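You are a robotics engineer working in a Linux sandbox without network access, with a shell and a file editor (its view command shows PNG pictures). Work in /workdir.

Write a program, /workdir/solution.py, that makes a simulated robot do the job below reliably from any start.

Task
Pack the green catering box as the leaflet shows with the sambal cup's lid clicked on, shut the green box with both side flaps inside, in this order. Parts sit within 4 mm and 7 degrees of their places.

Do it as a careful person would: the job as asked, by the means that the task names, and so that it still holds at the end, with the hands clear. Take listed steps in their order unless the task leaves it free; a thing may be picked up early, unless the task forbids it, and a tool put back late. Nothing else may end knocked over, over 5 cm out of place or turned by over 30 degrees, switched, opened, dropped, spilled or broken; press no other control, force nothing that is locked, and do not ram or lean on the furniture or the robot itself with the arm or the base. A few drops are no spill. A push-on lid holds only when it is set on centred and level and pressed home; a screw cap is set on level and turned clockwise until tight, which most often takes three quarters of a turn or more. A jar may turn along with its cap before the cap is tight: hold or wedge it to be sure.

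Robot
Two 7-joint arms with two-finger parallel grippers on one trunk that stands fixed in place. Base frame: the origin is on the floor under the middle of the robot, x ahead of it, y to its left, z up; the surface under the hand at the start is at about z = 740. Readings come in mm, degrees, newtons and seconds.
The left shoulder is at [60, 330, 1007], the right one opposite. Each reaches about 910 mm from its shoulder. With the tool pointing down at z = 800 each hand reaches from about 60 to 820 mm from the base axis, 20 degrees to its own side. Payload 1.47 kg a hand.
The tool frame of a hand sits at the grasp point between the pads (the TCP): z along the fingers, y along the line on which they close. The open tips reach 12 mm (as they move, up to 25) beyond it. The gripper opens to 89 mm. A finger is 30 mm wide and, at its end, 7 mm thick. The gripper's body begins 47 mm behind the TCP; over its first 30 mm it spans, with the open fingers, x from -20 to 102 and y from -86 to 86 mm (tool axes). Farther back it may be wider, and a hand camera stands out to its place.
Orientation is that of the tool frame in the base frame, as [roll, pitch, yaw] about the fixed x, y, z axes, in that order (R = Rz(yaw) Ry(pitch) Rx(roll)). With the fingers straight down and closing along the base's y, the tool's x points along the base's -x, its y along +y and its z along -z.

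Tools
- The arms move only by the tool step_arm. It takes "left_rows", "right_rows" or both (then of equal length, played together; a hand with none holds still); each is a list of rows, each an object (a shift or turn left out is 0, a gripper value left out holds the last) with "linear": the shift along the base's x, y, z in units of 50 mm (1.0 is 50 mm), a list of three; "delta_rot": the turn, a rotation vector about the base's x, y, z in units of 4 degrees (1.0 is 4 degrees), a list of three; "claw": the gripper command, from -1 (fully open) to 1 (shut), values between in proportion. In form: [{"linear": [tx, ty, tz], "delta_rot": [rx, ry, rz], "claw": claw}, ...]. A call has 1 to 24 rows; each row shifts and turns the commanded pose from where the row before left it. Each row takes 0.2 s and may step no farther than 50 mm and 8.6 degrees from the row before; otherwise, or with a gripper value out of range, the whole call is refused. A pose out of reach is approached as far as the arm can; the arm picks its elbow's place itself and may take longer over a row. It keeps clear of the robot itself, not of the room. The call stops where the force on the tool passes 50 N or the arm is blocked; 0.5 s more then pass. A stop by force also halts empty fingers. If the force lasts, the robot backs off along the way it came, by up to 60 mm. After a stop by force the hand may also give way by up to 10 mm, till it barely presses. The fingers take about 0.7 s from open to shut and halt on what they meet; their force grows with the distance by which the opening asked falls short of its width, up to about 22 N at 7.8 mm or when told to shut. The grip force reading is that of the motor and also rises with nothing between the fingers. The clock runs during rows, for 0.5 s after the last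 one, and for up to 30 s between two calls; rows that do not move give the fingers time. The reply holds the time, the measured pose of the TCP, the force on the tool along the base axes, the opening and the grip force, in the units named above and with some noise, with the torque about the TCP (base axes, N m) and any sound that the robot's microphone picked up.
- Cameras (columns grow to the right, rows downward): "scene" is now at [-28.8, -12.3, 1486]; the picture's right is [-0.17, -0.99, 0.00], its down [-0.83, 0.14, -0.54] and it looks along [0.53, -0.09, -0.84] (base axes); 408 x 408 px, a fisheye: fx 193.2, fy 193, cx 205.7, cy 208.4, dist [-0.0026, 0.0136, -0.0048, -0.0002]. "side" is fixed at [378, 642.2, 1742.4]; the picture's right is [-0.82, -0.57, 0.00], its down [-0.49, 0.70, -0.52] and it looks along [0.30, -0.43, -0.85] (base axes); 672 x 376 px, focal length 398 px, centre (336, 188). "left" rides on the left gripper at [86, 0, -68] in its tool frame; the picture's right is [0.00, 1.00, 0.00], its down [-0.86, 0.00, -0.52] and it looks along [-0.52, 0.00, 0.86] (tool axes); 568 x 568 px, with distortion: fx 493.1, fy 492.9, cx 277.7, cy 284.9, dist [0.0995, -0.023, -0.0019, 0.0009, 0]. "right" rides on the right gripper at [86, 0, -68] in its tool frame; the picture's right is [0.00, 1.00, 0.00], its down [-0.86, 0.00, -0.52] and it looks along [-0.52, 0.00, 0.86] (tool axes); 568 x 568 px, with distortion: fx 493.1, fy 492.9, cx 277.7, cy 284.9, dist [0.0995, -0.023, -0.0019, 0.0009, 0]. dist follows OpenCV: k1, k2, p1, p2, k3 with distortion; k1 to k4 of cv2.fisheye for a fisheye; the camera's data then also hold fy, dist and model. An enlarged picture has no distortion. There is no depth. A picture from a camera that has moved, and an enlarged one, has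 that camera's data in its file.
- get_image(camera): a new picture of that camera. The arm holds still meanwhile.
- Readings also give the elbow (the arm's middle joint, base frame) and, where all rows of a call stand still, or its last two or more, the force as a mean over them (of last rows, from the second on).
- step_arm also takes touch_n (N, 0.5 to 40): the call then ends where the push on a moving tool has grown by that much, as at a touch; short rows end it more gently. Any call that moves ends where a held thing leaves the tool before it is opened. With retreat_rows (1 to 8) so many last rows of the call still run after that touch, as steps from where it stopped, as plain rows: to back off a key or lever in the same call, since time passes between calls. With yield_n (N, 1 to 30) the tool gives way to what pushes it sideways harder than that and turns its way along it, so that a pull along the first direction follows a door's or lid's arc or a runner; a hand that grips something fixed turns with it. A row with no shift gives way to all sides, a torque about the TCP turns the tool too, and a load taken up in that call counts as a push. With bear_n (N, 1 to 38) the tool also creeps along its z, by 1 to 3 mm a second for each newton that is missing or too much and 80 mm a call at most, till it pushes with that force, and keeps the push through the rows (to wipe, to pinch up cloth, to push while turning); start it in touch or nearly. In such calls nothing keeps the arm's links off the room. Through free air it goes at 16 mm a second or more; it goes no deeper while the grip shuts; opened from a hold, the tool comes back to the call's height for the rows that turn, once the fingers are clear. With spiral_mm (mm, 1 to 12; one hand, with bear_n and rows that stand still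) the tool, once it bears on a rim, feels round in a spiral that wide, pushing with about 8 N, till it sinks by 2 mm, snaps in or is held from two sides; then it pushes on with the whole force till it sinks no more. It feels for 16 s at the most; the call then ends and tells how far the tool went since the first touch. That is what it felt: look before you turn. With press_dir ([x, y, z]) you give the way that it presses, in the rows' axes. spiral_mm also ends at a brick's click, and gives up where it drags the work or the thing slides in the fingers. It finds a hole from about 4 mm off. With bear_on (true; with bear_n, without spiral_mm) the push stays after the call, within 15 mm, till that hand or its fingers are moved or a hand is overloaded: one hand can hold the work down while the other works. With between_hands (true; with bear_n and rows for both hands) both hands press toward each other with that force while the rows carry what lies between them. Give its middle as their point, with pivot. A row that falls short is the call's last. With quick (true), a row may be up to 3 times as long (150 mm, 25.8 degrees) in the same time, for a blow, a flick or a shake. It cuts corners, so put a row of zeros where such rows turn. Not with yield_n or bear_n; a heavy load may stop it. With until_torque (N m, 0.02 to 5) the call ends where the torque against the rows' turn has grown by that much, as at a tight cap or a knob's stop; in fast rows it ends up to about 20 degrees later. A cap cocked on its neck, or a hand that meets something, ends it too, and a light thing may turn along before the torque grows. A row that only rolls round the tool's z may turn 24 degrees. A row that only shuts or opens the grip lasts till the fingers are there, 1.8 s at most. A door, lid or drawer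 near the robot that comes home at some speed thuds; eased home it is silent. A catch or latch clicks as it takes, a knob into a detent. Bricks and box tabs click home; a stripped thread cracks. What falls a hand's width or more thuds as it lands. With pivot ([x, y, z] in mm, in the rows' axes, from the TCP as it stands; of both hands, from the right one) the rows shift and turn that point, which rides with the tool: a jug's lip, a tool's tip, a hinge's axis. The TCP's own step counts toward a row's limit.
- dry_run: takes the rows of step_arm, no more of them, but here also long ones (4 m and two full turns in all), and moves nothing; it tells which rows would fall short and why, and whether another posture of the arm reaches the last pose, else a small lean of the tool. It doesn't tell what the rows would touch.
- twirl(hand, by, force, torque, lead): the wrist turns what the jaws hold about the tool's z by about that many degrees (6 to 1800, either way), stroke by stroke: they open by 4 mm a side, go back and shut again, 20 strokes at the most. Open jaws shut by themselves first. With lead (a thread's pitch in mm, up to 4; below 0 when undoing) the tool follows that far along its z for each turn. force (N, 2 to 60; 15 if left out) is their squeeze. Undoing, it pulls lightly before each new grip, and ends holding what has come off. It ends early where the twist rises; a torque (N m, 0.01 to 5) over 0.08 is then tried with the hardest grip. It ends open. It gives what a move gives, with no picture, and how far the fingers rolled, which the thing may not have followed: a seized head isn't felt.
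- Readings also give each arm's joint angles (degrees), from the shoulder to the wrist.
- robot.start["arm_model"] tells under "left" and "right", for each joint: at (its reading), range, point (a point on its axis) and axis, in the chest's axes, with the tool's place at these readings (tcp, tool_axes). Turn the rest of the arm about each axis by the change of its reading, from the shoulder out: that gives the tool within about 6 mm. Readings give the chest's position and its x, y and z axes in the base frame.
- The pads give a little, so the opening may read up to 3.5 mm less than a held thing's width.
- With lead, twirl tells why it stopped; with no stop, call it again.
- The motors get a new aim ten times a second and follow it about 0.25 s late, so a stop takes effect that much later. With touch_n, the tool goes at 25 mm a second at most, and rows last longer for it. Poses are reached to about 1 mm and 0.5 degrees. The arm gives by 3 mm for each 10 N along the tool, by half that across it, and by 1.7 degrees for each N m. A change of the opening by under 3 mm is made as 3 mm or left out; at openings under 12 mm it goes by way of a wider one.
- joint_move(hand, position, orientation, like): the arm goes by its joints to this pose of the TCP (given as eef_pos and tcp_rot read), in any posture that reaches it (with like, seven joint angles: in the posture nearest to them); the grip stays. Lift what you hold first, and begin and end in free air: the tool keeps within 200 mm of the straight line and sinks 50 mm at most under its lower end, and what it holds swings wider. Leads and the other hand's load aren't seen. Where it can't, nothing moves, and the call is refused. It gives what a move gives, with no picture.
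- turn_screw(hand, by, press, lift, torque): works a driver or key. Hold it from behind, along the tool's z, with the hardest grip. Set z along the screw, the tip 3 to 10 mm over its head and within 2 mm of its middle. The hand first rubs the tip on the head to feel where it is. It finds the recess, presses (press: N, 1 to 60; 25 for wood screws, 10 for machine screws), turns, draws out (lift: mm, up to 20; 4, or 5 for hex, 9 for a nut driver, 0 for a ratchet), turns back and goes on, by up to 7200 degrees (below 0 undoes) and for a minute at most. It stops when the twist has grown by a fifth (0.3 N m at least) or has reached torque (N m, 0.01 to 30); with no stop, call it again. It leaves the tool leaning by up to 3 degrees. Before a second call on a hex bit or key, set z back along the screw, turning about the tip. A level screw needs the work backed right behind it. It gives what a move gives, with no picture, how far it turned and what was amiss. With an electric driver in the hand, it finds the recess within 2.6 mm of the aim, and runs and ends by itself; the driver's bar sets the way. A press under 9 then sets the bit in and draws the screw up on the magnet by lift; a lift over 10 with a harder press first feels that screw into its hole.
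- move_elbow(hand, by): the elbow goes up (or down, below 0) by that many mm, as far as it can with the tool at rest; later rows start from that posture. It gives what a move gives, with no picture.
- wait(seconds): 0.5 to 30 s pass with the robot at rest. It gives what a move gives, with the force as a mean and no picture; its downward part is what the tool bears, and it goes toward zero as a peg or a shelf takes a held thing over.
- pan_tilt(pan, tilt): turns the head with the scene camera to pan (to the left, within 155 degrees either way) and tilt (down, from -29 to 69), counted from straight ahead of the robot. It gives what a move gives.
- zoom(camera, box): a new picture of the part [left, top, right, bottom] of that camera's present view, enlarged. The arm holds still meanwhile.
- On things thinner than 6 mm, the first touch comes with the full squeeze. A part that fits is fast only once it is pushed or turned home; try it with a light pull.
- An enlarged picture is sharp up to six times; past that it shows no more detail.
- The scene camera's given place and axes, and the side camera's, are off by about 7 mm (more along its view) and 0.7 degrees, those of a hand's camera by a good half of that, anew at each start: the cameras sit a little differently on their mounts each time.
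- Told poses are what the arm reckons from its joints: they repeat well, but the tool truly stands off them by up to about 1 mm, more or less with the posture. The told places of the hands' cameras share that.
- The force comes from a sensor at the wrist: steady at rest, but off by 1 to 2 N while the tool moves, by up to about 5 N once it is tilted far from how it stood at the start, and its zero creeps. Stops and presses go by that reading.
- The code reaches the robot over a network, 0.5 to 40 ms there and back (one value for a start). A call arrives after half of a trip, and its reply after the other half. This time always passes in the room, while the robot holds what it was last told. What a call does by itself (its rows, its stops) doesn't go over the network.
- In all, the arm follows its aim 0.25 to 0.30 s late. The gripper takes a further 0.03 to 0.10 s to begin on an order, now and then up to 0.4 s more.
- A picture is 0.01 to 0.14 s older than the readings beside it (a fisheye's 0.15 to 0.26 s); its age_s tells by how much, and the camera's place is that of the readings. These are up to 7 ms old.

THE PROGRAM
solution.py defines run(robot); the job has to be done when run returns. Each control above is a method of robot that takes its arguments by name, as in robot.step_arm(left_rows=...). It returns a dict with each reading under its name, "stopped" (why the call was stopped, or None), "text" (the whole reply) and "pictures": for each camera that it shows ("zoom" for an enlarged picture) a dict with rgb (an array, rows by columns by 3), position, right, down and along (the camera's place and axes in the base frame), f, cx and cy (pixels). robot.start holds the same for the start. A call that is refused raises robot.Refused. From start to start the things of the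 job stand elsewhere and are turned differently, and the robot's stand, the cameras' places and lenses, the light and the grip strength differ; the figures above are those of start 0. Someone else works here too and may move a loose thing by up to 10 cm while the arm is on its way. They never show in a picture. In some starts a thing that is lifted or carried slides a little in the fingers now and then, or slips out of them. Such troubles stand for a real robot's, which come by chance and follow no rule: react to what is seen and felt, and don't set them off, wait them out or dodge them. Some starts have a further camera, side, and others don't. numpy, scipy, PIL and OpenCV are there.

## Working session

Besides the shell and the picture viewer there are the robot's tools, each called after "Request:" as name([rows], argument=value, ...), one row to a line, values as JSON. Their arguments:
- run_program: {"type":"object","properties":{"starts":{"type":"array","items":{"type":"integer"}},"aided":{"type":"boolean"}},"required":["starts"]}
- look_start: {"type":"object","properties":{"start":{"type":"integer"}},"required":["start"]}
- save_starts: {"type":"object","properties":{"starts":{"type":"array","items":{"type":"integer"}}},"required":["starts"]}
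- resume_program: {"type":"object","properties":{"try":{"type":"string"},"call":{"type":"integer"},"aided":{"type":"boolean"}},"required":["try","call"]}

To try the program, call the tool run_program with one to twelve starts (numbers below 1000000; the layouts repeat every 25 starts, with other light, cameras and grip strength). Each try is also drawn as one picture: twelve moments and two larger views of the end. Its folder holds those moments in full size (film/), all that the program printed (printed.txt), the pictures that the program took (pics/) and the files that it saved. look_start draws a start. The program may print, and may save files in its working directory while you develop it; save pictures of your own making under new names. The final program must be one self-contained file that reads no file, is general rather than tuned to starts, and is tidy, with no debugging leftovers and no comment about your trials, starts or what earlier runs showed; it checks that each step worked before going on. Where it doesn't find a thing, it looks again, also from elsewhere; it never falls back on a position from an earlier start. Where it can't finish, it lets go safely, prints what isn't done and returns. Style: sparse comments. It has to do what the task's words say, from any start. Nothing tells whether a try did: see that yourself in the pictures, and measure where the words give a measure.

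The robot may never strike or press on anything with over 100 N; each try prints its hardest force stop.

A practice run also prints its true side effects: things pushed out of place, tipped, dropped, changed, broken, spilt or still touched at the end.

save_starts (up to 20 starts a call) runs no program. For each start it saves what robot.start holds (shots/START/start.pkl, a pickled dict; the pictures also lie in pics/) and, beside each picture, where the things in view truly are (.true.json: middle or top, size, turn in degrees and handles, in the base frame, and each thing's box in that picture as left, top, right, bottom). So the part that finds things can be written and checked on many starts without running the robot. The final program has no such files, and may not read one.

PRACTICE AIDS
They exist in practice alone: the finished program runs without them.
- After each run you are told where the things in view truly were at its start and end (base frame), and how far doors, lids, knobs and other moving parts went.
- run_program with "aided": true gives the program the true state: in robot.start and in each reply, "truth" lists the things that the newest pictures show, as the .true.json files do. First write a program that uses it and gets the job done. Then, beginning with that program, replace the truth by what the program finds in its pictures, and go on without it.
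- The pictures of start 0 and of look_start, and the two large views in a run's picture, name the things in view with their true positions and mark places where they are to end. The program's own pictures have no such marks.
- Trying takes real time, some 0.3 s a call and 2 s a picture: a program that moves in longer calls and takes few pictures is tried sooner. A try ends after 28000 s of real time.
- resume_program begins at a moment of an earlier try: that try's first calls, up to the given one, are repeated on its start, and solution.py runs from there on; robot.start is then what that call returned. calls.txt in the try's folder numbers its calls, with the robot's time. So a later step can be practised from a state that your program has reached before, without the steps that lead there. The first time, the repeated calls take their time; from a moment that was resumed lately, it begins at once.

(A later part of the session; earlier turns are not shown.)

```bash
cd /workdir; cat src/e_eyes.py
```

```text
# ---------------------------------------------------------------- finding the things

CELL = 3.0
GRID = np.stack(np.meshgrid(np.arange(255, 920, CELL), np.arange(-590, 600, CELL), indexing='ij'), -1)


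def form(name, pose, hinges):
    return [apply(pose, part) for part in (box_form(*hinges) if name == 'box' else SAMBAL if name == 'cup' else FORMS[name])]


def plan_view(views, height, cover):
    """What each view shows of a level plane: the cells that it sees, and their colours."""
    points = np.c_[GRID.reshape(-1, 2), np.full(GRID.size // 2, height)]
    layers = []
    for view in views:
        pixels = view.project(points)
        cells = np.nonzero(view.framed(pixels))[0]
        cells = cells[~hidden(view.fingers() + cover, points[cells], view.camera[:3, 3])]
        if len(cells):
            layers.append((cells, view.colour(np.resize(pixels[cells], (len(cells) // 500 + 1, 500, 2))).reshape(-1, 3)[:len(cells)]))
    return layers


def candidates(name, half, layers, allowed):
    """Where a thing's colour fills its footprint but not the ground round it: (score, x, y, yaw)."""
    like, seen, light = np.zeros((3, *GRID.shape[:2]), np.float32)
    for cells, colours in layers:
        like.flat[cells] += likeness(name, colours)
        light.flat[cells] = np.minimum(colours[:, 1], np.where(seen.flat[cells], light.flat[cells], np.inf))
        seen.flat[cells] += 1
    like, seen = like / np.maximum(seen, 1), np.minimum(seen, 1)
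    if name == 'rice':  # it shares its hue with the steel dish, but is light from every side
        around = cv2.GaussianBlur(light, (0, 0), 30 / CELL) / (cv2.GaussianBlur(seen, (0, 0), 30 / CELL) + 1e-6)
        like *= np.clip((light / (around + 1e-6) - 1) / 0.12, 0, 1)
    span = CELL * np.arange(-(norm(half) + 25) // CELL, (norm(half) + 25) // CELL + 2)
    patch = np.stack(np.meshgrid(span, span, indexing='ij'), -1)

    def mean(mask):
        mask = (mask / mask.sum()).astype(np.float32)
        return cv2.filter2D(like, -1, mask, borderType=0) / np.maximum(cv2.filter2D(seen, -1, mask, borderType=0), 0.5)

    yaws = [0] if name in ROUND else np.arange(0, 180, 10)
    scores = []
    for yaw in yaws:
        beyond = norm(patch) - half[0] if name in ROUND else (np.abs(patch @ rz(yaw)[:2, :2]) - half).max(-1)
        scores.append(mean(beyond < -3) - mean((beyond > 5) & (beyond < 20)))
    best, turn = np.max(scores, 0) * allowed, np.argmax(scores, 0)
    found = []
    while len(found) < 4 and best.max() > 0.1:
        cell = np.unravel_index(best.argmax(), best.shape)
        found.append((best[cell], *GRID[cell], yaws[turn[cell]]))
        best[norm(GRID - GRID[cell]) < max(25, 0.6 * half.min())] = 0
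    return found


# How far a fit may stray from its guess, along and about three axes.
UPRIGHT = (30, 30, 0.01, 0.01, 0.01, 20)
ANY_LEVEL = (30, 30, 2, 0.01, 0.01, 20)
NEARBY = (3, 3, 0.01, 0.01, 0.01, 1)
ANY_WAY = (10, 10, 10, 18, 18, 12)
BETWEEN_PADS = (6, 0.5, 3, 0.3, 5, 0.5)
ALONG_PADS = (3, 0.5, 0.01, 0.01, 0.01, 0.01)

Fit = collections.namedtuple('Fit', 'agreement shown pose hinges')


class Eyes:
    def __init__(self, rig, scene):
        self.rig, self.scene = rig, scene

    def snap(self, arm):
        return View(arm, self.rig.call('get_image', camera=arm.name)['pictures'][arm.name])

    def cover(self, name, view):
        load = carried(view.tool @ view.load.pose, view.load.shape) if view.load and view.load.name != name else []
        return view.fingers() + view.near + load + self.scene.blocks(name)

    def balance(self, views):
        for arm in self.rig.arms:
            pixels = np.concatenate([v.raw[:350:4, ::4].reshape(-1, 3) for v in views if v.arm is arm]) + 1
            arm.grey = (np.median(pixels / pixels[:, 1:2], 0) * np.median(pixels[:, 1])).astype(np.float32)

    def calibrate(self, views, sightings):
        """Finds how the cameras sit on the hands, from the fingers and from things seen from several sides."""
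        def camera(view, values):
            return nudged(view.tool @ view.arm.told_mount, values[3 - 3 * view.arm.side:])

        def pads(view):
            return lambda values: (camera(view, values), [apply(view.tool, part) for part in pad_form(view.width)])

        def placed(name, values):
            x, y, yaw = values[13 + 3 * list(sightings).index(name):][:3]
            return self.scene.at[name] @ shift(x, y) @ rz(yaw)

        def thing(view, name):
            return lambda values: (camera(view, values), form(name, placed(name, values), self.scene.hinges + (values[12], 0, 0)))

        terms = [(view, 'fingers', carried(view.tool, finger_blocks(view.width)[1::5]), pads(view)) for view in views]
        terms += [(view, name, self.cover(name, view), thing(view, name)) for name in sightings
                  for view in sightings[name] if view.framed(view.project(self.scene.at[name][:3, 3]), -60)]
        start = np.zeros(13 + 3 * len(sightings))
        for arm in self.rig.arms:
            offset = inv(arm.told_mount) @ arm.mount
            start[3 - 3 * arm.side:][:6] = *offset[:3, 3], *turn_between(np.eye(4), offset)
        if sightings:
            values = adjust(terms, start, [4, 4, 6, 0.7, 0.7, 0.7] * 2 + [3] + [4, 4, 2] * len(sightings), (10, 5, 3, 3))[0]
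        else:
            values = adjust(terms, start, [3, 3, 5, 0.3, 0.3, 0.3] * 2 + [1], (45, 30, 15, 6, 3, 3))[0]
        for arm in self.rig.arms:
            arm.mount = nudged(arm.told_mount, values[3 - 3 * arm.side:])
        self.scene.at.update({name: placed(name, values) for name in sightings})

    def terms(self, name, view, guess, hinges, motion):
        """The outlines that a view should show of a thing, when motion(values) has moved it from guess."""
        def model(parts):
            return lambda values: (view.camera, [apply(motion(values) @ guess, part) for part in parts])

        def box(values):
            return view.camera, form('box', motion(values) @ guess, hinges + values[6:])

        cover = self.cover(name, view)
        if not view.framed(view.project(guess[:3, 3]), -250):
            return []
        if name == 'liner':
            boxed = 'box' in self.scene.at and apart(guess, self.scene.at['box']) < 30
            walls = wall_form(apply(inv(guess), view.camera[:3, 3]))
            return [(view, name, cover, model([FORMS[name][0][1::2]] if boxed else FORMS[name])),
                    (view, 'walls', cover + carried(guess, solid(name)[1:]), model(walls))]
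        if name == 'cup':
            inward = unit(apply(inv(guess), view.camera[:3, 3]) - (0, 0, 30))[2] > 0.3
            return [(view, name, cover, model(SAMBAL))] * int(inward) + [(view, 'rice', cover, model(FORMS[name]))] * int(tilt_of(guess) > 40)
        return [(view, name, cover, box if name == 'box' else model(FORMS[name]))]

    def fit(self, name, views, guess, spread=UPRIGHT, reaches=(12, 5, 3, 3), axes=np.eye(4), riders=(), hinges=None):
        """The pose near guess that suits the views best. Riders move along with the thing and count with it."""
        frame, hinges = shift(*(middle(name, guess) - axes[:3, 3])) @ axes, self.scene.hinges if hinges is None else hinges

        def motion(values):
            return nudged(frame, values) @ inv(frame)

        group = {name: guess, **{rider: self.scene.at[rider] for rider in riders}}
        terms = [term for view in views for thing, pose in group.items()
                 for term in self.terms(thing, view, pose, hinges, motion)]
        if name == 'box':
            spread, reaches = [*spread, 6, 5, 5], (24, *reaches)
        values, agreement, shown = adjust(terms, np.zeros(len(spread)), spread, reaches)
        return Fit(agreement, shown, motion(values) @ guess, hinges + values[6:] if name == 'box' else None)

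    def search(self, name, views, rests=(np.eye(4),), floor=TABLE, allowed=True):
        """Where the views show a thing, lying in one of these ways; the plainest first."""
        fits, big = [Fit(0.0, 0.0, None, None)], name in ('box', 'liner')
        for rest in rests:
            size = np.abs(rest[:3, :3]).round() @ SIZE[name]
            tone = 'rice' if name == 'cup' and tilt_of(rest) > 40 else name
            layers = plan_view(views, floor + (55 if name == 'box' else min(20, size[2])), self.scene.blocks(name, *ORDER))
            for score, x, y, yaw in candidates(tone, size[:2] / 2, layers, allowed):
                for turn in (0, 180) if big or name == 'drumstick' or tone != name else (-12, 12) if name == 'rice' else (0,):
                    guess = shift(x, y, floor) @ rz(yaw + turn) @ shift(*-middle(name, rest)[:2]) @ rest
                    guess = guess if big else laid(name, guess, floor + 4 * (name in FOODS))
                    fit = self.fit(name, views, guess, ANY_LEVEL if name in self.scene.at and not big else UPRIGHT,
                                   (40, 25, 12, 5, 3) if name == 'box' else (16, 8, 4, 3))
                    plain = min(1, score / (0.45 if big or name in self.scene.fallen else 0.7)) * min(1, fit.shown / 0.6)
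                    fits.append(fit._replace(agreement=fit.agreement * plain))
        return sorted(fits, key=lambda fit: -fit.agreement)

    def judge(self, name, views, pose):
        """How well a pose suits the views, each of which may be off by a little."""
        fits = [self.fit(name, [view], pose, (2, 2, 2, 0.01, 0.01, 0.5), (5, 3, 3)) for view in views]
        return sum(fit.agreement * fit.shown for fit in fits) / max(sum(fit.shown for fit in fits), 1.2)

    def locate(self, name, views, point):
        """How a thing near point lies, be it on its side or propped up on something."""
        rests, near = [np.eye(4)] + LYING.get(name, []) * (name != 'cap'), norm(GRID - point[:2]) < 45
        found = [fit for rest in rests for floor in (TABLE, TABLE + 22)
                 for fit in self.search(name, views, [rest], floor, near)[:2] if fit.pose is not None]
        fits = [Fit(0.0, 0.0, None, None)]
        for fit in found:
            resting = laid(name, fit.pose, TABLE)
            if fit.pose[2, 3] < resting[2, 3] + 9:
                pose = self.fit(name, views, shift(z=4 * (fit.pose[2, 3] > resting[2, 3] + 2)) @ resting).pose
                fits.append(fit._replace(pose=pose, agreement=self.judge(name, views, pose) + 0.02 * (tilt_of(pose) < 1)))
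            spread = np.array(ANY_WAY) * (1, 1, 1, name != 'cucumber' or 1e-3, 1, 1)
            pose = self.fit(name, views, fit.pose, spread, (16, 10, 5, 3, 3), rz(yaw_of(fit.pose))).pose
            fits.append(fit._replace(pose=pose, agreement=self.judge(name, views, pose) - 0.07))
        return max(fits, key=lambda fit: fit.agreement)

    def hollow_up(self, views, pose):
        """How plainly the views show the inside of the cap, were it to lie upside down."""
        found = []
        for view in views:
            rings = [apply(self.fit('cap', [view], pose, NEARBY).pose @ shift(z=10) @ ry(180), part) for part in HOLLOW]
            a, b, share, normals = view.outline(rings, 3, common=True)
            spots = np.vstack(rings)[a] + share * (np.vstack(rings)[b] - np.vstack(rings)[a])
            deep = (a >= len(rings[0])) & ~hidden(self.cover('cap', view), spots, view.camera[:3, 3])
            if deep.sum() > 10:
                found.append(np.median(view.edges('cap', view.project(spots[deep]), normals[deep], 2)[0].max(1)))
        return found
```

```bash
cd /workdir; cat src/f_plan.py
```

```text
# ---------------------------------------------------------------- planning

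SPARE = 4.0
UP = np.array([0, 0, 1.0])


def raised(pose, height):
    return shift(z=height) @ pose


def hover(pose, grasp, out=UP):
    """Where the tool carries a thing just before setting it down at pose."""
    return shift(*out * max(TABLE + HOVER - pose[2, 3], 25) / out[2]) @ pose @ grasp


def route(arm, start, goal, body, obstacles, box, margin=10.0, spare=0.0):
    """Stops on a low, free way for the blocks that ride on the tool: straight, or round an end of the box."""
    def gap(pose):
        return clearance(carried(pose, body), obstacles, margin)

    def free(pose):
        return gap(pose) >= min(margin, first + 0.1 * apart(pose, start), last + 0.1 * apart(pose, goal))

    first, last = gap(start) - 2, max(gap(goal), 0) - 2
    sideways = [*apply(inv(box), [start[:3, 3], goal[:3, 3]])[:, 1], -30, 190]
    detours = [apply(box, [(x, y, 0) for y in ys])[:, :2] for x in (-320, -250, -190, 190, 250, 320)
               for count in (1, 2) for ys in itertools.permutations(sideways, count)]
    ways = [(0, None, np.zeros((0, 2)), ())]
    low, high = sorted((start[2, 3], goal[2, 3]))
    for height in {high, *(TABLE + h for h in (135, 180, 240, 300) if TABLE + h > low)}:
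        climb = 8 * (high - low + abs(height - high))
        ways.append((climb + apart(start, goal), height, np.zeros((0, 2)), ()))
        for points, shares in itertools.product(detours, ((0.4, 0.8), (0, 1), (0, 0), (1, 1))):
            length = norm(np.diff([start[:2, 3], *points, goal[:2, 3]], axis=0)).sum()
            ways.append((climb + length + 40 * len(points), height, points, shares[:len(points)]))
    for _, height, points, shares in sorted(ways, key=lambda way: way[0]):
        stops = [goal]
        if height:
            up, over = (raised(pose, height - pose[2, 3]) for pose in (start, goal))
            between = arm.glide(up, over, (0, *shares, 1))
            between[1:-1, :2, 3] = points
            stops = [q for p, q in zip([start, *between], [*between, goal]) if not np.allclose(p, q, atol=0.01)] or stops
        if all(map(free, stops)):
            poses = arm.path([start, *stops], 20, 8)[1:]
            if all(free(poses[k]) for k in np.argsort(np.arange(len(poses)) % 5)) and arm.solve(poses, spare)[1].all():
                return stops
    return None


def can_swing(arm, goal, obstacles, margin=25.0):
    """Whether the empty hand stays in free air if the joints turn straight to their angles at goal."""
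    poses, points, _ = arm.forward(np.linspace(arm.read('joint angles'), arm.solve(goal)[0][0], 25))
    room, way = arm.off_wall(poses, points), poses[:, :3, 3]
    direct = norm(way - np.linspace(way[0], way[-1], len(way))).max() < 170 and way[:, 2].min() > way[[0, -1], 2].min() - 35
    return direct and room.min() >= min(room[0], 0) - 1 and all(
        clearance(carried(pose, hand_blocks(arm.width)), obstacles, margin) >= margin for pose in poses[::-1])


def room_for_hand(pose, width, obstacles, out=UP):
    """The least gap that the hand leaves on its way down to pose."""
    return min(clearance(carried(shift(*out * h / out[2]) @ pose, hand_blocks(width)), obstacles, 10) for h in (0, 20, 45, HOVER))


def shunned(scene, poses):
    """A cost for the tool's poses that have been tried in vain."""
    return sum(40 * ((norm((poses - pose)[..., :3, 3]) < 12) & (norm((poses - pose)[..., :3, 1:3]).sum(-1) < 0.3))
               for pose in scene.failed)


def strain(arm, poses):
    """How awkward it is for an arm to come down to each pose; infinite where it cannot."""
    flat = poses.reshape(-1, 4, 4)
    joints, free = arm.solve(np.vstack([flat, raised(flat, HOVER)]), SPARE)
    cost = np.maximum(np.abs(joints[:, 6]) - 60, 0) / 6 + np.maximum(55 - joints[:, 3], 0)
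    cost += np.maximum(30 - joints[:, 5], 0) + np.maximum(-arm.side * np.tile(flat[:, 1, 3], 2), 0) / 10
    return np.where(free, cost, np.inf).reshape(2, *poses.shape[:-2]).max(0)


Transfer = collections.namedtuple('Transfer', 'cost arm turn grasp grip out')


def transfers(arms, scene, name, goal, leeway=0.0, enough=4):
    """Ways to take a thing to goal in one go, the best first.

    The tool takes it at scene.at[name] @ turn @ grasp and leaves it at goal @ drop @ grasp."""
    grip, (poses, dislike) = GRIP[name], grasps(name)
    picks, places = scene.at[name] @ alike(name)[:, None] @ poses, goal @ grip.drop @ poses
    here = there = scene.obstacles(name)
    opening = grip.release + 3 if scene.inside(name) else grip.approach
    if name == 'box':
        here, there = here + carried(scene.at[name], lid_blocks(scene)), there + carried(goal, lid_blocks(scene))
    if name not in FOODS:
        here = here + scene.dishes
    options = []
    for arm in arms:
        other = carried(arm.other.rest, hand_blocks(OPEN))
        cost = dislike + strain(arm, places)
        for k in np.nonzero(np.isfinite(cost))[0]:
            gap = room_for_hand(places[k], grip.release, there + other)
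            cost[k] += np.inf if gap < -2 - leeway else 5 * max(3 - gap, 0)
        useful = np.nonzero(np.isfinite(cost))[0]
        if len(useful):
            total = cost[useful] + strain(arm, picks[:, useful]) + shunned(scene, picks[:, useful])
            options += [(total[t, k], arm, t, useful[k], other) for t, k in zip(*np.nonzero(np.isfinite(total)))]
    found = []
    for cost, arm, t, k, other in sorted(options, key=lambda option: option[0]):
        if sum(way.cost <= cost for way in found) >= enough:
            break
        gap = room_for_hand(picks[t, k], opening, here + other)
        if gap > -leeway:
            found.append(Transfer(cost + 4 * max(8 - gap, 0), arm, alike(name)[t], poses[k], grip._replace(approach=opening), UP))
    return sorted(found, key=lambda way: way.cost)


def can_pick(arms, scene, name):
    """Whether a thing can be gripped in one of the usual ways."""
    picks, obstacles = (scene.at[name] @ alike(name)[:, None] @ grasps(name)[0]).reshape(-1, 4, 4), scene.obstacles(name)
    opening = GRIP[name].release + 3 if scene.inside(name) else GRIP[name].approach
    reached = np.isfinite([strain(arm, picks) for arm in arms]).any(0)
    return any(room_for_hand(pick, opening, obstacles + scene.dishes * (name not in FOODS)) > 0 for pick in picks[reached])


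def carrying_route(scene, name, way, goal):
    body = hand_blocks(way.grip.width) + carried(inv(way.grasp), scene.shape(name))
    obstacles = scene.obstacles(name) + carried(way.arm.other.rest, hand_blocks(OPEN))
    start = hover(scene.at[name], way.turn @ way.grasp, way.out)
    return route(way.arm, start, hover(goal, way.grasp), body, obstacles, scene.at['box'], spare=SPARE / 2)


def best_transfer(arms, scene, name, goal, leeway=0.0):
    """The best transfer for which there is a free way, if any; one that keeps low is preferred."""
    found = []
    for way in transfers(arms, scene, name, goal, leeway)[:6]:
        if found and way.cost > min(found)[0]:
            break
        stops = carrying_route(scene, name, way, goal)
        if stops:
            found.append((way.cost + max(stop[2, 3] for stop in stops) - hover(goal, way.grasp)[2, 3], len(found), way))
    return min(found)[2] if found else None


def odd_grasps(name, pose):
    """Ways to grip a thing across any of its sides, however it lies: (dislike, the tool's pose, grip)."""
    points, usual = np.vstack(FORMS[name]), grasps(name)[0][0, :3, 1]
    centre = apply(pose, (-20, 0, 14.3)) if name == 'drumstick' else middle(name, pose)
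    height = centre[2] - apply(pose, points)[:, 2].min()
    sides = [(rz if name in ROUND else rx)(angle)[:3, 1] for angle in range(0, 180, 15)]
    if name not in (*ROUND, 'drumstick'):
        sides = np.eye(3)
    for side, sign in itertools.product(sides, (1, -1)):
        across, wider = sign * pose[:3, :3] @ side, np.ptp(points @ side) - np.ptp(points @ usual)
        grip = Grip(*np.minimum(np.array(GRIP[name][:4]) + wider, OPEN), np.eye(4))
        roll = np.degrees(np.arcsin(np.clip(across[2], -1, 1)))
        if grip.width < 78 and abs(roll) < 40:
            for lean, depth in itertools.product((-38, -30, -20, 0, 20, 32, 44, 53, 62), {min(height - 2, d) for d in (2, 7, 14)}):
                tool = pinch(centre, bearing(across) - 90, lean, grip.width, depth, roll)
                yield abs(lean) / 3 + abs(roll) + 2 * (min(height - 2, 10) - min(depth, 10)), tool, grip


@functools.cache
def attitudes():
    ways = np.array(list(itertools.product(range(-58, 65, 2), range(-35, 36, 5))))
    return np.array([rx(roll) @ downward(0, lean) for lean, roll in ways]), np.abs(ways) @ (0.3, 1)


def footing(name, grasp, grip, rest):
    """The cost of letting a thing go so that it comes to lie as rest says, and its pose then, above the origin."""
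    (turns, dislike), unit_block = attitudes(), corners((-1, 1), (-1, 1), (-1, 1))
    hand = np.vstack([apply(pose, unit_block * half) for width in grip[::3][:2] for pose, half in hand_blocks(width)])
    ups, thing = turns[:, 2, :3], apply(inv(grasp), np.vstack(FORMS[name]))
    tilt = np.degrees(np.arccos(np.clip(ups @ (rest @ grasp)[2, :3], -1, 1))) / (STEADY[name] if tilt_of(rest) < 1 else 8)
    fall = np.maximum((thing @ ups.T).min(0) - (hand @ ups.T).min(0) + 3, 0)
    cost = np.where((tilt < 1) & (fall < (30 if name == 'cap' else 9)), 60 * tilt ** 2 + 1.5 * fall + dislike, np.inf)
    pose = turns[cost.argmin()] @ inv(grasp)
    return cost.min(), laid(name, shift(*-middle(name, pose)) @ pose, TABLE + fall[cost.argmin()])


def odd_transfers(arms, scene, name, rest):
    """Ways to take up a thing that lies awkwardly, the best first, each with the pose for letting it go."""
    pose, found = scene.at[name], []
    ways = [(dislike, tool, grip, *footing(name, inv(pose) @ tool, grip, rest)) for dislike, tool, grip in odd_grasps(name, pose)]
    ways = [(dislike + cost, tool, grip, release) for dislike, tool, grip, cost, release in ways if np.isfinite(cost)]
    for arm in arms if ways else ():
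        tools = np.array([way[1] for way in ways])
        obstacles = scene.obstacles(name) + carried(arm.other.rest, hand_blocks(OPEN))
        for (cost, tool, grip, release), more in zip(ways, strain(arm, tools) + shunned(scene, tools)):
            for out, opening in itertools.product((UP, -tool[:3, 2]), (grip.approach, grip.release + 4)) if np.isfinite(more) else ():
                gap = room_for_hand(tool, opening, obstacles, out)
                if gap > 0.5 and arm.solve(hover(pose, inv(pose) @ tool, out), SPARE)[1][0]:
                    more += 3 * (8 - min(gap, 8)) + grip.approach - opening + 30 * (room_for_hand(tool, opening, scene.dishes, out) < 0)
                    found.append((Transfer(cost + more, arm, np.eye(4), inv(pose) @ tool, grip._replace(approach=opening), out), release))
                    break
    return sorted(found, key=lambda pair: pair[0].cost)


def landings(scene, name, way, release):
    """Free places at which the tool can let go of a thing, the best first."""
    obstacles = scene.obstacles(name) + scene.dishes + carried(way.arm.other.rest, hand_blocks(OPEN))
    places = [spot[:2, 3] for spot in side_spots(scene, name) if abs(yaw_of(spot)) < 1]
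    poses = np.array([shift(*place) @ rz(yaw) @ release for place in places for yaw in range(0, 360, 30)])
    costs = strain(way.arm, poses @ way.grasp) + np.arange(len(poses)) // 12 * 2
    for k in np.argsort(costs)[:60]:
        if np.isfinite(costs[k]) and room_for_hand(poses[k] @ way.grasp, way.grip.approach, obstacles) > 1:
            yield poses[k]


def rescue_plan(arms, scene, name, detour=True):
    """A transfer and a spot by which a thing gets upright onto the free table, or else lies better for that."""
    lying = [turn @ rest for rest in LYING.get(name, []) for turn in (np.eye(4), inv(rest @ rest))]
    for rest in [np.eye(4)] + lying * detour:
        for way, release in odd_transfers(arms, scene, name, rest)[:6]:
            for spot in itertools.islice(landings(scene, name, way, release), 6):
                if carrying_route(scene, name, way, spot) and (
                        tilt_of(rest) < 1 or rescue_plan(arms, scene.after(name, laid(name, spot, TABLE)), name, False)):
                    return way, spot
    return None


def finger_rest(arms, scene, name):
    """The best arm, and its pose, for laying the shut fingers on top of a thing in the box."""
    base = shift(*scene.at[name][:2, 3], scene.target(name)[2, 3]) @ rz(yaw_of(scene.at['liner']))
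    top = (-17, 0, 30) if name == 'drumstick' else (0, 0, SIZE[name][2] - 0.5)
    ways = [(heading, roll) for heading in (0, 180) for roll in (0, 10 if heading == 0 else -10)]
    poses = np.array([base @ pinch(top, heading, 0, 0, roll=roll) for heading, roll in ways])
    others = scene.obstacles(name)
    cost = [2 * abs(roll) + 10 * max(3 - room_for_hand(pose, 0, others), 0) for pose, (_, roll) in zip(poses, ways)]
    costs = np.array([cost + strain(arm, poses) for arm in arms])
    best, k = np.unravel_index(costs.argmin(), costs.shape)
    return (arms[best], poses[k]) if costs.min() < 100 else None


def lid_blocks(scene):
    return [scene.shape('box')[k] for k in (1, 4, 5, 8, 9)]


def can_shut(arms, box):
    stages = [(LID_AT_REST, 0, 3.5, 70), (LID_AT_REST, 0), (LID_AT_REST, FOLDED, 3.5, 20), (85, FOLDED), (85, FOLDED, 14, 85)]
    return all(arm.solve([box @ fork(-arm.side, *stage) for stage in stages], SPARE)[1].all()
               and arm.solve(box @ fork(-arm.side, HALF_SHUT, FOLDED, 14, 80))[0][0, 3] < 167 for arm in arms)


def box_room(pose):
    return [block((-108, 108), (-72, 72), (0, 57), pose), block((-150, 150), (72, 110), (0, 195), pose)]


def box_spots(arms, scene):
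    """Poses for the box in which both arms can shut it, the best first, each with the things that are in its way."""
    loose = {name: carried(scene.at[name], solid(name)) for name in ('liner', 'cup', 'cap') if not scene.inside(name)}
    others, spots = scene.blocks('box', *loose, *scene.contents()) + scene.dishes, []
    grid = itertools.product(range(370, 540, 32), range(-140, 141, 35), range(-120, -59, 15))
    for pose in [scene.at['box']] + [shift(x, y, TABLE) @ rz(yaw) for x, y, yaw in grid]:
        x, y, turn = pose[0, 3], pose[1, 3], abs(wrap(yaw_of(pose) + 90))
        gaps = {name: clearance(box_room(pose), blocks, 55) for name, blocks in loose.items()}
        in_way = [name for name in gaps if gaps[name] < 15]
        gap = min([clearance(box_room(pose), others, 55)] + [gaps[name] for name in gaps if name not in in_way])
        if gap > 8 and turn < 35:
            cost = turn + 0.3 * abs(y) + 0.2 * abs(x - 450) + max(400 - x, 0) - gap + 80 * len(in_way)
            spots.append((cost - 25 * (pose is scene.at['box']), pose, in_way))
    return (spot[1:] for spot in sorted(spots, key=lambda spot: spot[0]) if can_shut(arms, spot[1]))


def side_spots(scene, name, reserved=()):
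    """Free places on the table to set a thing down and take it anew, the nearest first."""
    others, spots = scene.blocks(name) + scene.dishes + list(reserved), []
    for x, y, yaw in itertools.product(range(360, 730, 60), range(-420, 421, 60), range(0, 360, 45)):
        pose = shift(x, y, TABLE) @ rz(yaw)
        gap = clearance(carried(pose, solid(name)[:1]), others, 60)
        if gap > 25:
            spots.append((norm(pose[:2, 3] - scene.at[name][:2, 3]) - 4 * gap + abs(wrap(yaw - yaw_of(scene.at[name]))), pose))
    return [pose for _, pose in sorted(spots, key=lambda spot: spot[0])]


def hard_things(arms, scene, box):
    """How many things could not go straight into the box, if it stood at that pose."""
    future, count = scene.after('box', box), 0
    for name in ORDER:
        goal = future.target(name)
        count += not transfers(arms, future, name, goal, enough=1)
        future.at[name] = goal
    return count
```

```bash
cd /workdir; sed -n 1,340p src/g_job.py
```

```text
# ---------------------------------------------------------------- the job

SEEN = 0.5
HOLLOW_SEEN = 0.09
TRIES = 6
SLIPPED = 'left the tool'


class Job:
    def __init__(self, robot):
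        self.rig, self.scene = Rig(robot), Scene()
        self.arms, self.eyes = self.rig.arms, Eyes(self.rig, self.scene)
        self.overview, self.lost = [], []

    # ------------------------------------------------------------ getting about

    def obstacles(self, arm):
        return self.scene.obstacles() + carried(arm.other.pose, hand_blocks(OPEN) + arm.other.burden)

    def follow(self, paths, **options):
        """Plays the arms' paths. Where a load is said to have slipped but is still there, it goes on."""
        while True:
            stopped = self.rig.play({arm: np.array([arm.pose, *poses]) for arm, poses in paths.items()}, **options)
            if not stopped or SLIPPED not in stopped:
                return stopped
            for arm in paths:
                self.check_load(arm)
            row = np.argmin(sum(np.array([apart(pose, arm.pose) + 4 * norm(turn_between(pose, arm.pose)) for pose in poses])
                                for arm, poses in paths.items()))
            paths = {arm: poses[row:] for arm, poses in paths.items()}

    def step(self, arm, *stops, step=40.0, **options):
        self.unhindered(self.follow({arm: arm.path([arm.pose, *stops], step)[1:]}, **options))

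    def unhindered(self, stopped):
        if stopped:
            raise Trouble(stopped)

    def settle(self, arm, goal):
        for _ in range(3):
            if apart(arm.pose, goal) > 0.3:
                self.step(arm, goal)

    def swing(self, arm, goal):
        self.unhindered(arm.swing(goal, arm.solve(goal)[0][0]))

    def straighten(self, arm):
        """Turns the elbow back upright, in steps so small that the tool stays where it is."""
        pose, joints = arm.pose, arm.read('joint angles')[None]
        for swivel in np.linspace(joints[0, 2], 0, int(abs(joints[0, 2]) + 17) // 13)[1:]:
            joints[0, 2] = swivel
            joints = arm.converge(joints, pose[None], 10)[0]
            if arm.swing(pose, joints[0]):
                self.check_load(arm)

    def lead(self, arm, *stops):
        """Goes through the stops in straight lines, with the elbow kept up."""
        poses = arm.path([arm.pose, *stops], 28 if arm.load else 40)[1:]
        while len(poses):
            self.straighten(arm)
            rows = arm.steady_rows(poses)
            self.unhindered(self.follow({arm: poses[:rows]}))
            poses = poses[rows:]
        self.straighten(arm)

    def travel(self, arm, *goals, alone=True):
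        """Goes to the first of the goals that can be reached: with a load low and level, without one by the joints."""
        if alone:
            self.park(arm.other)
        obstacles, body = self.obstacles(arm), hand_blocks(arm.width) + arm.burden
        for (margin, spare), goal in itertools.product(((10, 0), (4, -4)), np.array(goals)[arm.solve(goals)[1]][:4]):
            if not arm.load and can_swing(arm, goal, obstacles):
                return self.swing(arm, goal)
            stops = route(arm, arm.pose, goal, body, obstacles, self.scene.at.get('box', shift(450)), margin, spare)
            if stops and arm.load:
                return self.lead(arm, *stops)
            while stops:
                k = next((k for k in reversed(range(len(stops))) if can_swing(arm, stops[k], obstacles)), None)
                self.lead(arm, stops[0]) if k is None else self.swing(arm, stops[k])
                stops = stops[(k or 0) + 1:]
            if stops is not None:
                return None
        if arm.load or not alone or apart(arm.pose, arm.rest) < 20:
            if arm.pose[2, 3] > TABLE + 330 or not arm.solve(raised(arm.pose, 40), -25)[1][0]:
                raise Trouble(f'the {arm.name} hand has no free way')
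            self.step(arm, raised(arm.pose, 40), step=20, touch_n=5)
            return self.travel(arm, *goals, alone=alone)
        self.park(arm)
        return self.travel(arm, *goals)

    def park(self, arm):
        if apart(arm.pose, arm.rest) > 20:
            self.travel(arm, arm.rest, alone=False)

    def back_off(self, arm):
        height = TABLE + HOVER + 45 - arm.pose[2, 3]
        if height > 5:
            self.step(arm, raised(arm.pose, height), step=20)

    def creep(self, arm, depth, idle, done, steps=25):
        """Goes down by depth a step, or up, without dragging sideways, until done(force) holds."""
        start = arm.pose
        for _ in range(steps):
            force = arm.force - idle
            if done(force[2]):
                return True
            self.step(arm, shift(*0.1 * force[:2], arm.pose[2, 3] - start[2, 3] - depth) @ start)
        return False

    # ------------------------------------------------------------ looking

    def middle(self, name):
        return middle(name, self.scene.at[name])

    def look(self, arm, point, distance=300, slant=0, turn=0, screens=()):
        """A picture of a point from about that side, past the screens if that can be done."""
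        tries = itertools.product((0, 50, 110), (0, 8, -8, 16, 26), (0, 25, -25, 50, -50, 80, -80))
        poses = np.array([viewpoint(point, distance + d, arm.azimuth(point) + turn + t, slant + s)
                          for d, s, t in sorted(tries, key=lambda k: k[0] / 4 + 2 * abs(k[1]) + abs(k[2]) / 3)])
        obstacles = self.scene.obstacles()
        poses = [pose for pose in poses[arm.solve(poses, SPARE)[1]] if clearance(carried(pose, hand_blocks(OPEN)), obstacles, 40) > 30]
        if not poses:
            raise Trouble(f'the {arm.name} camera cannot get there')
        self.travel(arm, *sorted(poses, key=lambda pose: hidden(screens, np.array([point]), (pose @ MOUNT)[:3, 3])[0]))
        if arm.width < OPEN - 5:
            arm.grip(OPEN)
        return self.eyes.snap(arm)

    def survey(self):
        left, right = self.arms
        views = self.overview = []
        stations = [(arm, viewpoint([x, arm.side * y, TABLE], 500, 0, slant))
                    for x, y, slant in ((420, 250, 0), (590, 280, 12), (690, 280, 3)) for arm in self.arms]
        for arm, pose in stations + [(left, viewpoint([450, 0, TABLE], 500, -30)), (right, viewpoint([720, 0, TABLE], 480, 25, 5))]:
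            if len(views) >= len(stations):
                self.swing(arm.other, arm.other.rest)
            self.swing(arm, pose)
            views.append(self.eyes.snap(arm))
        self.eyes.balance(views)
        self.eyes.calibrate(views[:4], {})
        for _ in range(2):
            for name in THINGS:
                if name not in self.scene.at:
                    self.accept(name, self.eyes.search(name, views)[0], 0.6)
            self.eyes.calibrate(views[:4], {name: views for name in self.scene.at if name != 'rice'})
        for name in THINGS:
            if name not in self.scene.at:
                self.hunt(name, np.array([560, 0, TABLE]))
        self.scene.dishes = [block((-72, 72), (-72, 72), (-4, 8), self.scene.at[name]) for name in FOODS]
        self.rig.wall = min(NEAREST_WALL, *(pose[1, 3] - 110 for pose in self.scene.at.values()))

    def free_arm(self, point):
        """The empty hand that is best placed to look at a point."""
        return min(self.arms, key=lambda arm: 1e4 * bool(arm.load) - arm.side * point[1] + 0.15 * norm(arm.pose[:3, 3] - point))

    def hunt(self, name, around):
        """Looks for a thing from ever more places, beginning at around."""
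        spots = [np.array([x, y, TABLE]) for x in (400, 570, 740) for y in range(-450, 451, 180)]
        spots.sort(key=lambda spot: norm(spot - around))
        views, allowed = [], np.ones(GRID.shape[:2], bool)
        screens = carried(self.scene.at['box'], self.scene.shape('box')) if name != 'box' and 'box' in self.scene.at else []
        for spot, slant in [(around, 25), (around, 0)] + list(zip(spots, itertools.cycle((0, 25)))):
            with contextlib.suppress(Trouble):
                views.append(self.look(self.free_arm(spot), [*spot[:2], TABLE + 15], 420, slant, 0, screens))
            if len(views) < 2:
                continue
            fit = self.eyes.search(name, views, [np.eye(4)] + LYING.get(name, []) * (name == 'cup'), allowed=allowed)[0]
            if name == 'box' and self.accept(name, fit, 0.6):
                self.scene.hinges = fit.hinges
                return
            if name != 'box' and fit.agreement > 0.2:
                if self.examine(name, middle(name, fit.pose), screens):
                    return
                allowed &= norm(GRID - middle(name, fit.pose)[:2]) > 25
        raise Trouble(f'the {name} was not found')

    def examine(self, name, point, screens):
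        """Looks closely, from several sides, at what may be the thing."""
        arm, views = self.free_arm(point), []
        for slant, turn in ((35, -80), (38, 0), (35, 80), (0, 0)):
            with contextlib.suppress(Trouble):
                views.append(self.look(arm, point, 240 + SIZE[name][0] / 2, slant, turn, screens))
        fit = self.eyes.locate(name, views, point)
        if name == 'cap' and fit.agreement > 0.45 and max(self.eyes.hollow_up(views, fit.pose), default=0) > HOLLOW_SEEN:
            fit = fit._replace(pose=fit.pose @ shift(z=10) @ ry(180))
        return self.accept(name, fit, 0.45)

    def accept(self, name, fit, enough=SEEN):
        if fit.agreement > enough:
            self.scene.move(name, fit.pose)
            self.lost = [other for other in self.lost if other != name]
        return fit.agreement > enough

    def update(self, name, views, spread=UPRIGHT, enough=SEEN):
        """Corrects the belief about a thing; False if the views do not show it there."""
        return self.accept(name, self.eyes.fit(name, views, self.scene.at[name], spread), enough)

    def miss(self, name, complaint='is not where it was'):
        self.lost.append(name)
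        return Trouble(f'the {name} {complaint}')

    def register(self, view):
        """Brings the box and all that is in it into line with a near view."""
        return self.accept('box', self.eyes.fit('box', [view], self.scene.at['box'], NEARBY, riders=self.scene.contents()), 0.35)

    def look_into_box(self):
        point = self.middle('box') - (20, 0, 0)
        arm = min(self.arms, key=lambda arm: 1e4 * bool(arm.load) + norm(arm.pose[:3, 3] - point))
        return [self.look(arm, point, 280, slant, turn * arm.side) for slant, turn in ((20, -25), (0, 30))]

    def inspect(self):
        """Takes stock of the box and of what is in it."""
        views, at = self.look_into_box(), self.scene.at
        if not self.update('box', views):
            raise self.miss('box')
        for view in views:
            view.tool = at['box'] @ inv(self.eyes.fit('box', [view], at['box'], NEARBY).pose) @ view.tool
        contents = self.scene.contents()
        for name in contents:
            if name == 'liner' and len(contents) > 1:
                self.update(name, views, NEARBY, 0.3)
            elif not (name == 'cup' and self.scene.capped or self.update(name, views)):
                self.lost.append(name)

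    def look_round_box(self):
        """Finds how the box stands and how far its lid and flaps are turned."""
        scene, first = self.scene, self.free_arm(self.middle('box'))
        views = [self.look(arm, self.middle('box'), 380, 0, turn) for arm in (first, first.other) for turn in (-70, 0, 70)]
        best = self.eyes.fit('box', views, scene.at['box'])
        for hinge, angles in enumerate([(0, HALF_SHUT, LID_AT_REST, 120), (0, SPRUNG, FOLDED), (0, SPRUNG, FOLDED)]):
            for angle in angles:
                if abs(angle - best.hinges[hinge]) > 8 and (best.agreement < 0.7 or hinge and scene.hinges[hinge] > 20):
                    hinges = np.where(np.arange(3) == hinge, angle, best.hinges)
                    best = max(best, self.eyes.fit('box', views, scene.at['box'], hinges=hinges), key=lambda fit: fit.agreement)
        if not self.accept('box', best):
            raise self.miss('box')
        scene.hinges = best.hinges
        return views

    # ------------------------------------------------------------ handling

    def check_load(self, arm, view=None):
        """Makes sure that what a hand should hold is still in it."""
        if not arm.load:
            return
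        name, pose = arm.load.name, arm.pose @ arm.load.pose
        if name in FOODS:
            view = view or self.eyes.snap(arm)
            held = self.eyes.fit(name, [view], view.tool @ arm.load.pose, BETWEEN_PADS, axes=view.tool).agreement > 0.25
        else:
            held = arm.width > (arm.load.way.grip.width + 2 * arm.load.way.grip.squeeze) / 3
        if not held:
            arm.load = None
            self.scene.fallen.add(name)
            self.scene.move(name, raised(level(pose), TABLE - pose[2, 3]))
            if self.scene.inside(name) and apart(self.scene.at[name], self.scene.target(name)) < 35:
                self.scene.move(name, self.scene.target(name))
            raise self.miss(name, 'slipped out of the fingers')

    def close_on(self, arm, name, grip):
        """Shuts the fingers on a thing, on food no harder than it needs; False if it is not between them."""
        openings = [grip.squeeze] + [grip.squeeze - 1.3, grip.squeeze - 2.6] * (name in FOODS)
        if name == 'tofu':  # once it has fallen, it may lie with its thicker side across
            openings = [grip.squeeze + 2.2] * (name in self.scene.fallen) + [grip.squeeze]
        for opening in openings:
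            if opening != openings[0]:
                arm.grip(grip.release + 2)
            arm.grip(opening)
            self.rig.call('wait', seconds=0.5)
            if arm.read('finger_force') > (0.9 if name == 'tofu' else 2):
                break
        if name in FOODS:
            return abs(arm.width - grip.width) < 3.5 and arm.read('finger_force') > 0.5
        return (grip.width + 2 * grip.squeeze) / 3 < arm.width < grip.width + 3

    def take(self, name, way):
        """Grips a thing where it lies."""
        arm, hold, at = way.arm, way.turn @ way.grasp, self.scene.at
        inside, before = self.scene.inside(name), at[name]

        def see(views):
            if inside:
                self.register(views[0])
            if not self.update(name, views, enough=0.35 if name in self.scene.fallen else SEEN) or apart(before, at[name]) > 10:
                raise self.miss(name)

        views = []
        if not inside:
            views.append(self.look(arm, self.middle(name), 400 if name == 'box' else 300, 25 if tilt_of(at[name] @ hold) < 165 else 0,
                                   0, self.scene.blocks(name)))
            see(views)
        arm.grip(way.grip.approach)
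        self.scene.failed.append(at[name] @ hold)
        self.travel(arm, hover(at[name], hold, way.out))
        see([self.eyes.snap(arm)] + views * (name == 'box' or tilt_of(at[name] @ hold) < 140))
        goal = at[name] @ hold
        self.step(arm, shift(*45 * way.out) @ goal)
        try:
            self.step(arm, goal, step=10, touch_n=5)
            self.settle(arm, goal)
            view = self.eyes.snap(arm)
            if name not in ('box', 'liner') and self.eyes.fit(name, [view], at[name], NEARBY).agreement < 0.25:
                raise self.miss(name)
            if not self.close_on(arm, name, way.grip):
                arm.grip(way.grip.approach)
                raise self.miss(name, 'is not between the fingers')
        except Trouble:
            self.lost.append(name)
            self.step(arm, hover(at[name], hold, way.out), step=20)
            raise
        self.scene.failed.pop()
        origin = at.pop(name) @ way.turn
        arm.load = Load(name, inv(arm.pose) @ origin, self.scene.shape(name), origin, way)

    def box_stands(self, watcher):
        """Whether the resting hand sees the box where it is believed to be."""
        view = self.eyes.snap(watcher)
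        fit = self.eyes.fit('box', [view], self.scene.at['box'])
        return fit.agreement > SEEN and apart(fit.pose, self.scene.at['box']) < 8

    def aim(self, arm, spot):
        """The tool's pose for letting go of the load: in its place, or else at a spot on the table."""
        name = arm.load.name
        return (self.scene.target(name) @ GRIP[name].drop if spot is None else raised(spot, 1)) @ inv(arm.load.pose)

    def sight(self, arm, spot, anew=True):
        """Looks at the load in the fingers, and past it at its place."""
        view, name, pose = self.eyes.snap(arm), arm.load.name, arm.load.pose
        self.check_load(arm, view)
        if name == 'cap' or name in FOODS:
            fit = self.eyes.fit(name, [view], view.tool @ pose, BETWEEN_PADS if name == 'cap' else ALONG_PADS, axes=view.tool)
            if fit.agreement > SEEN:
                arm.load = arm.load._replace(pose=inv(view.tool) @ fit.pose)
        if spot is None and anew and (name == 'liner' or not self.register(view)) and not self.box_stands(arm.other):
            raise self.miss('box')
        return view

    def bring(self, arm, spot):
```

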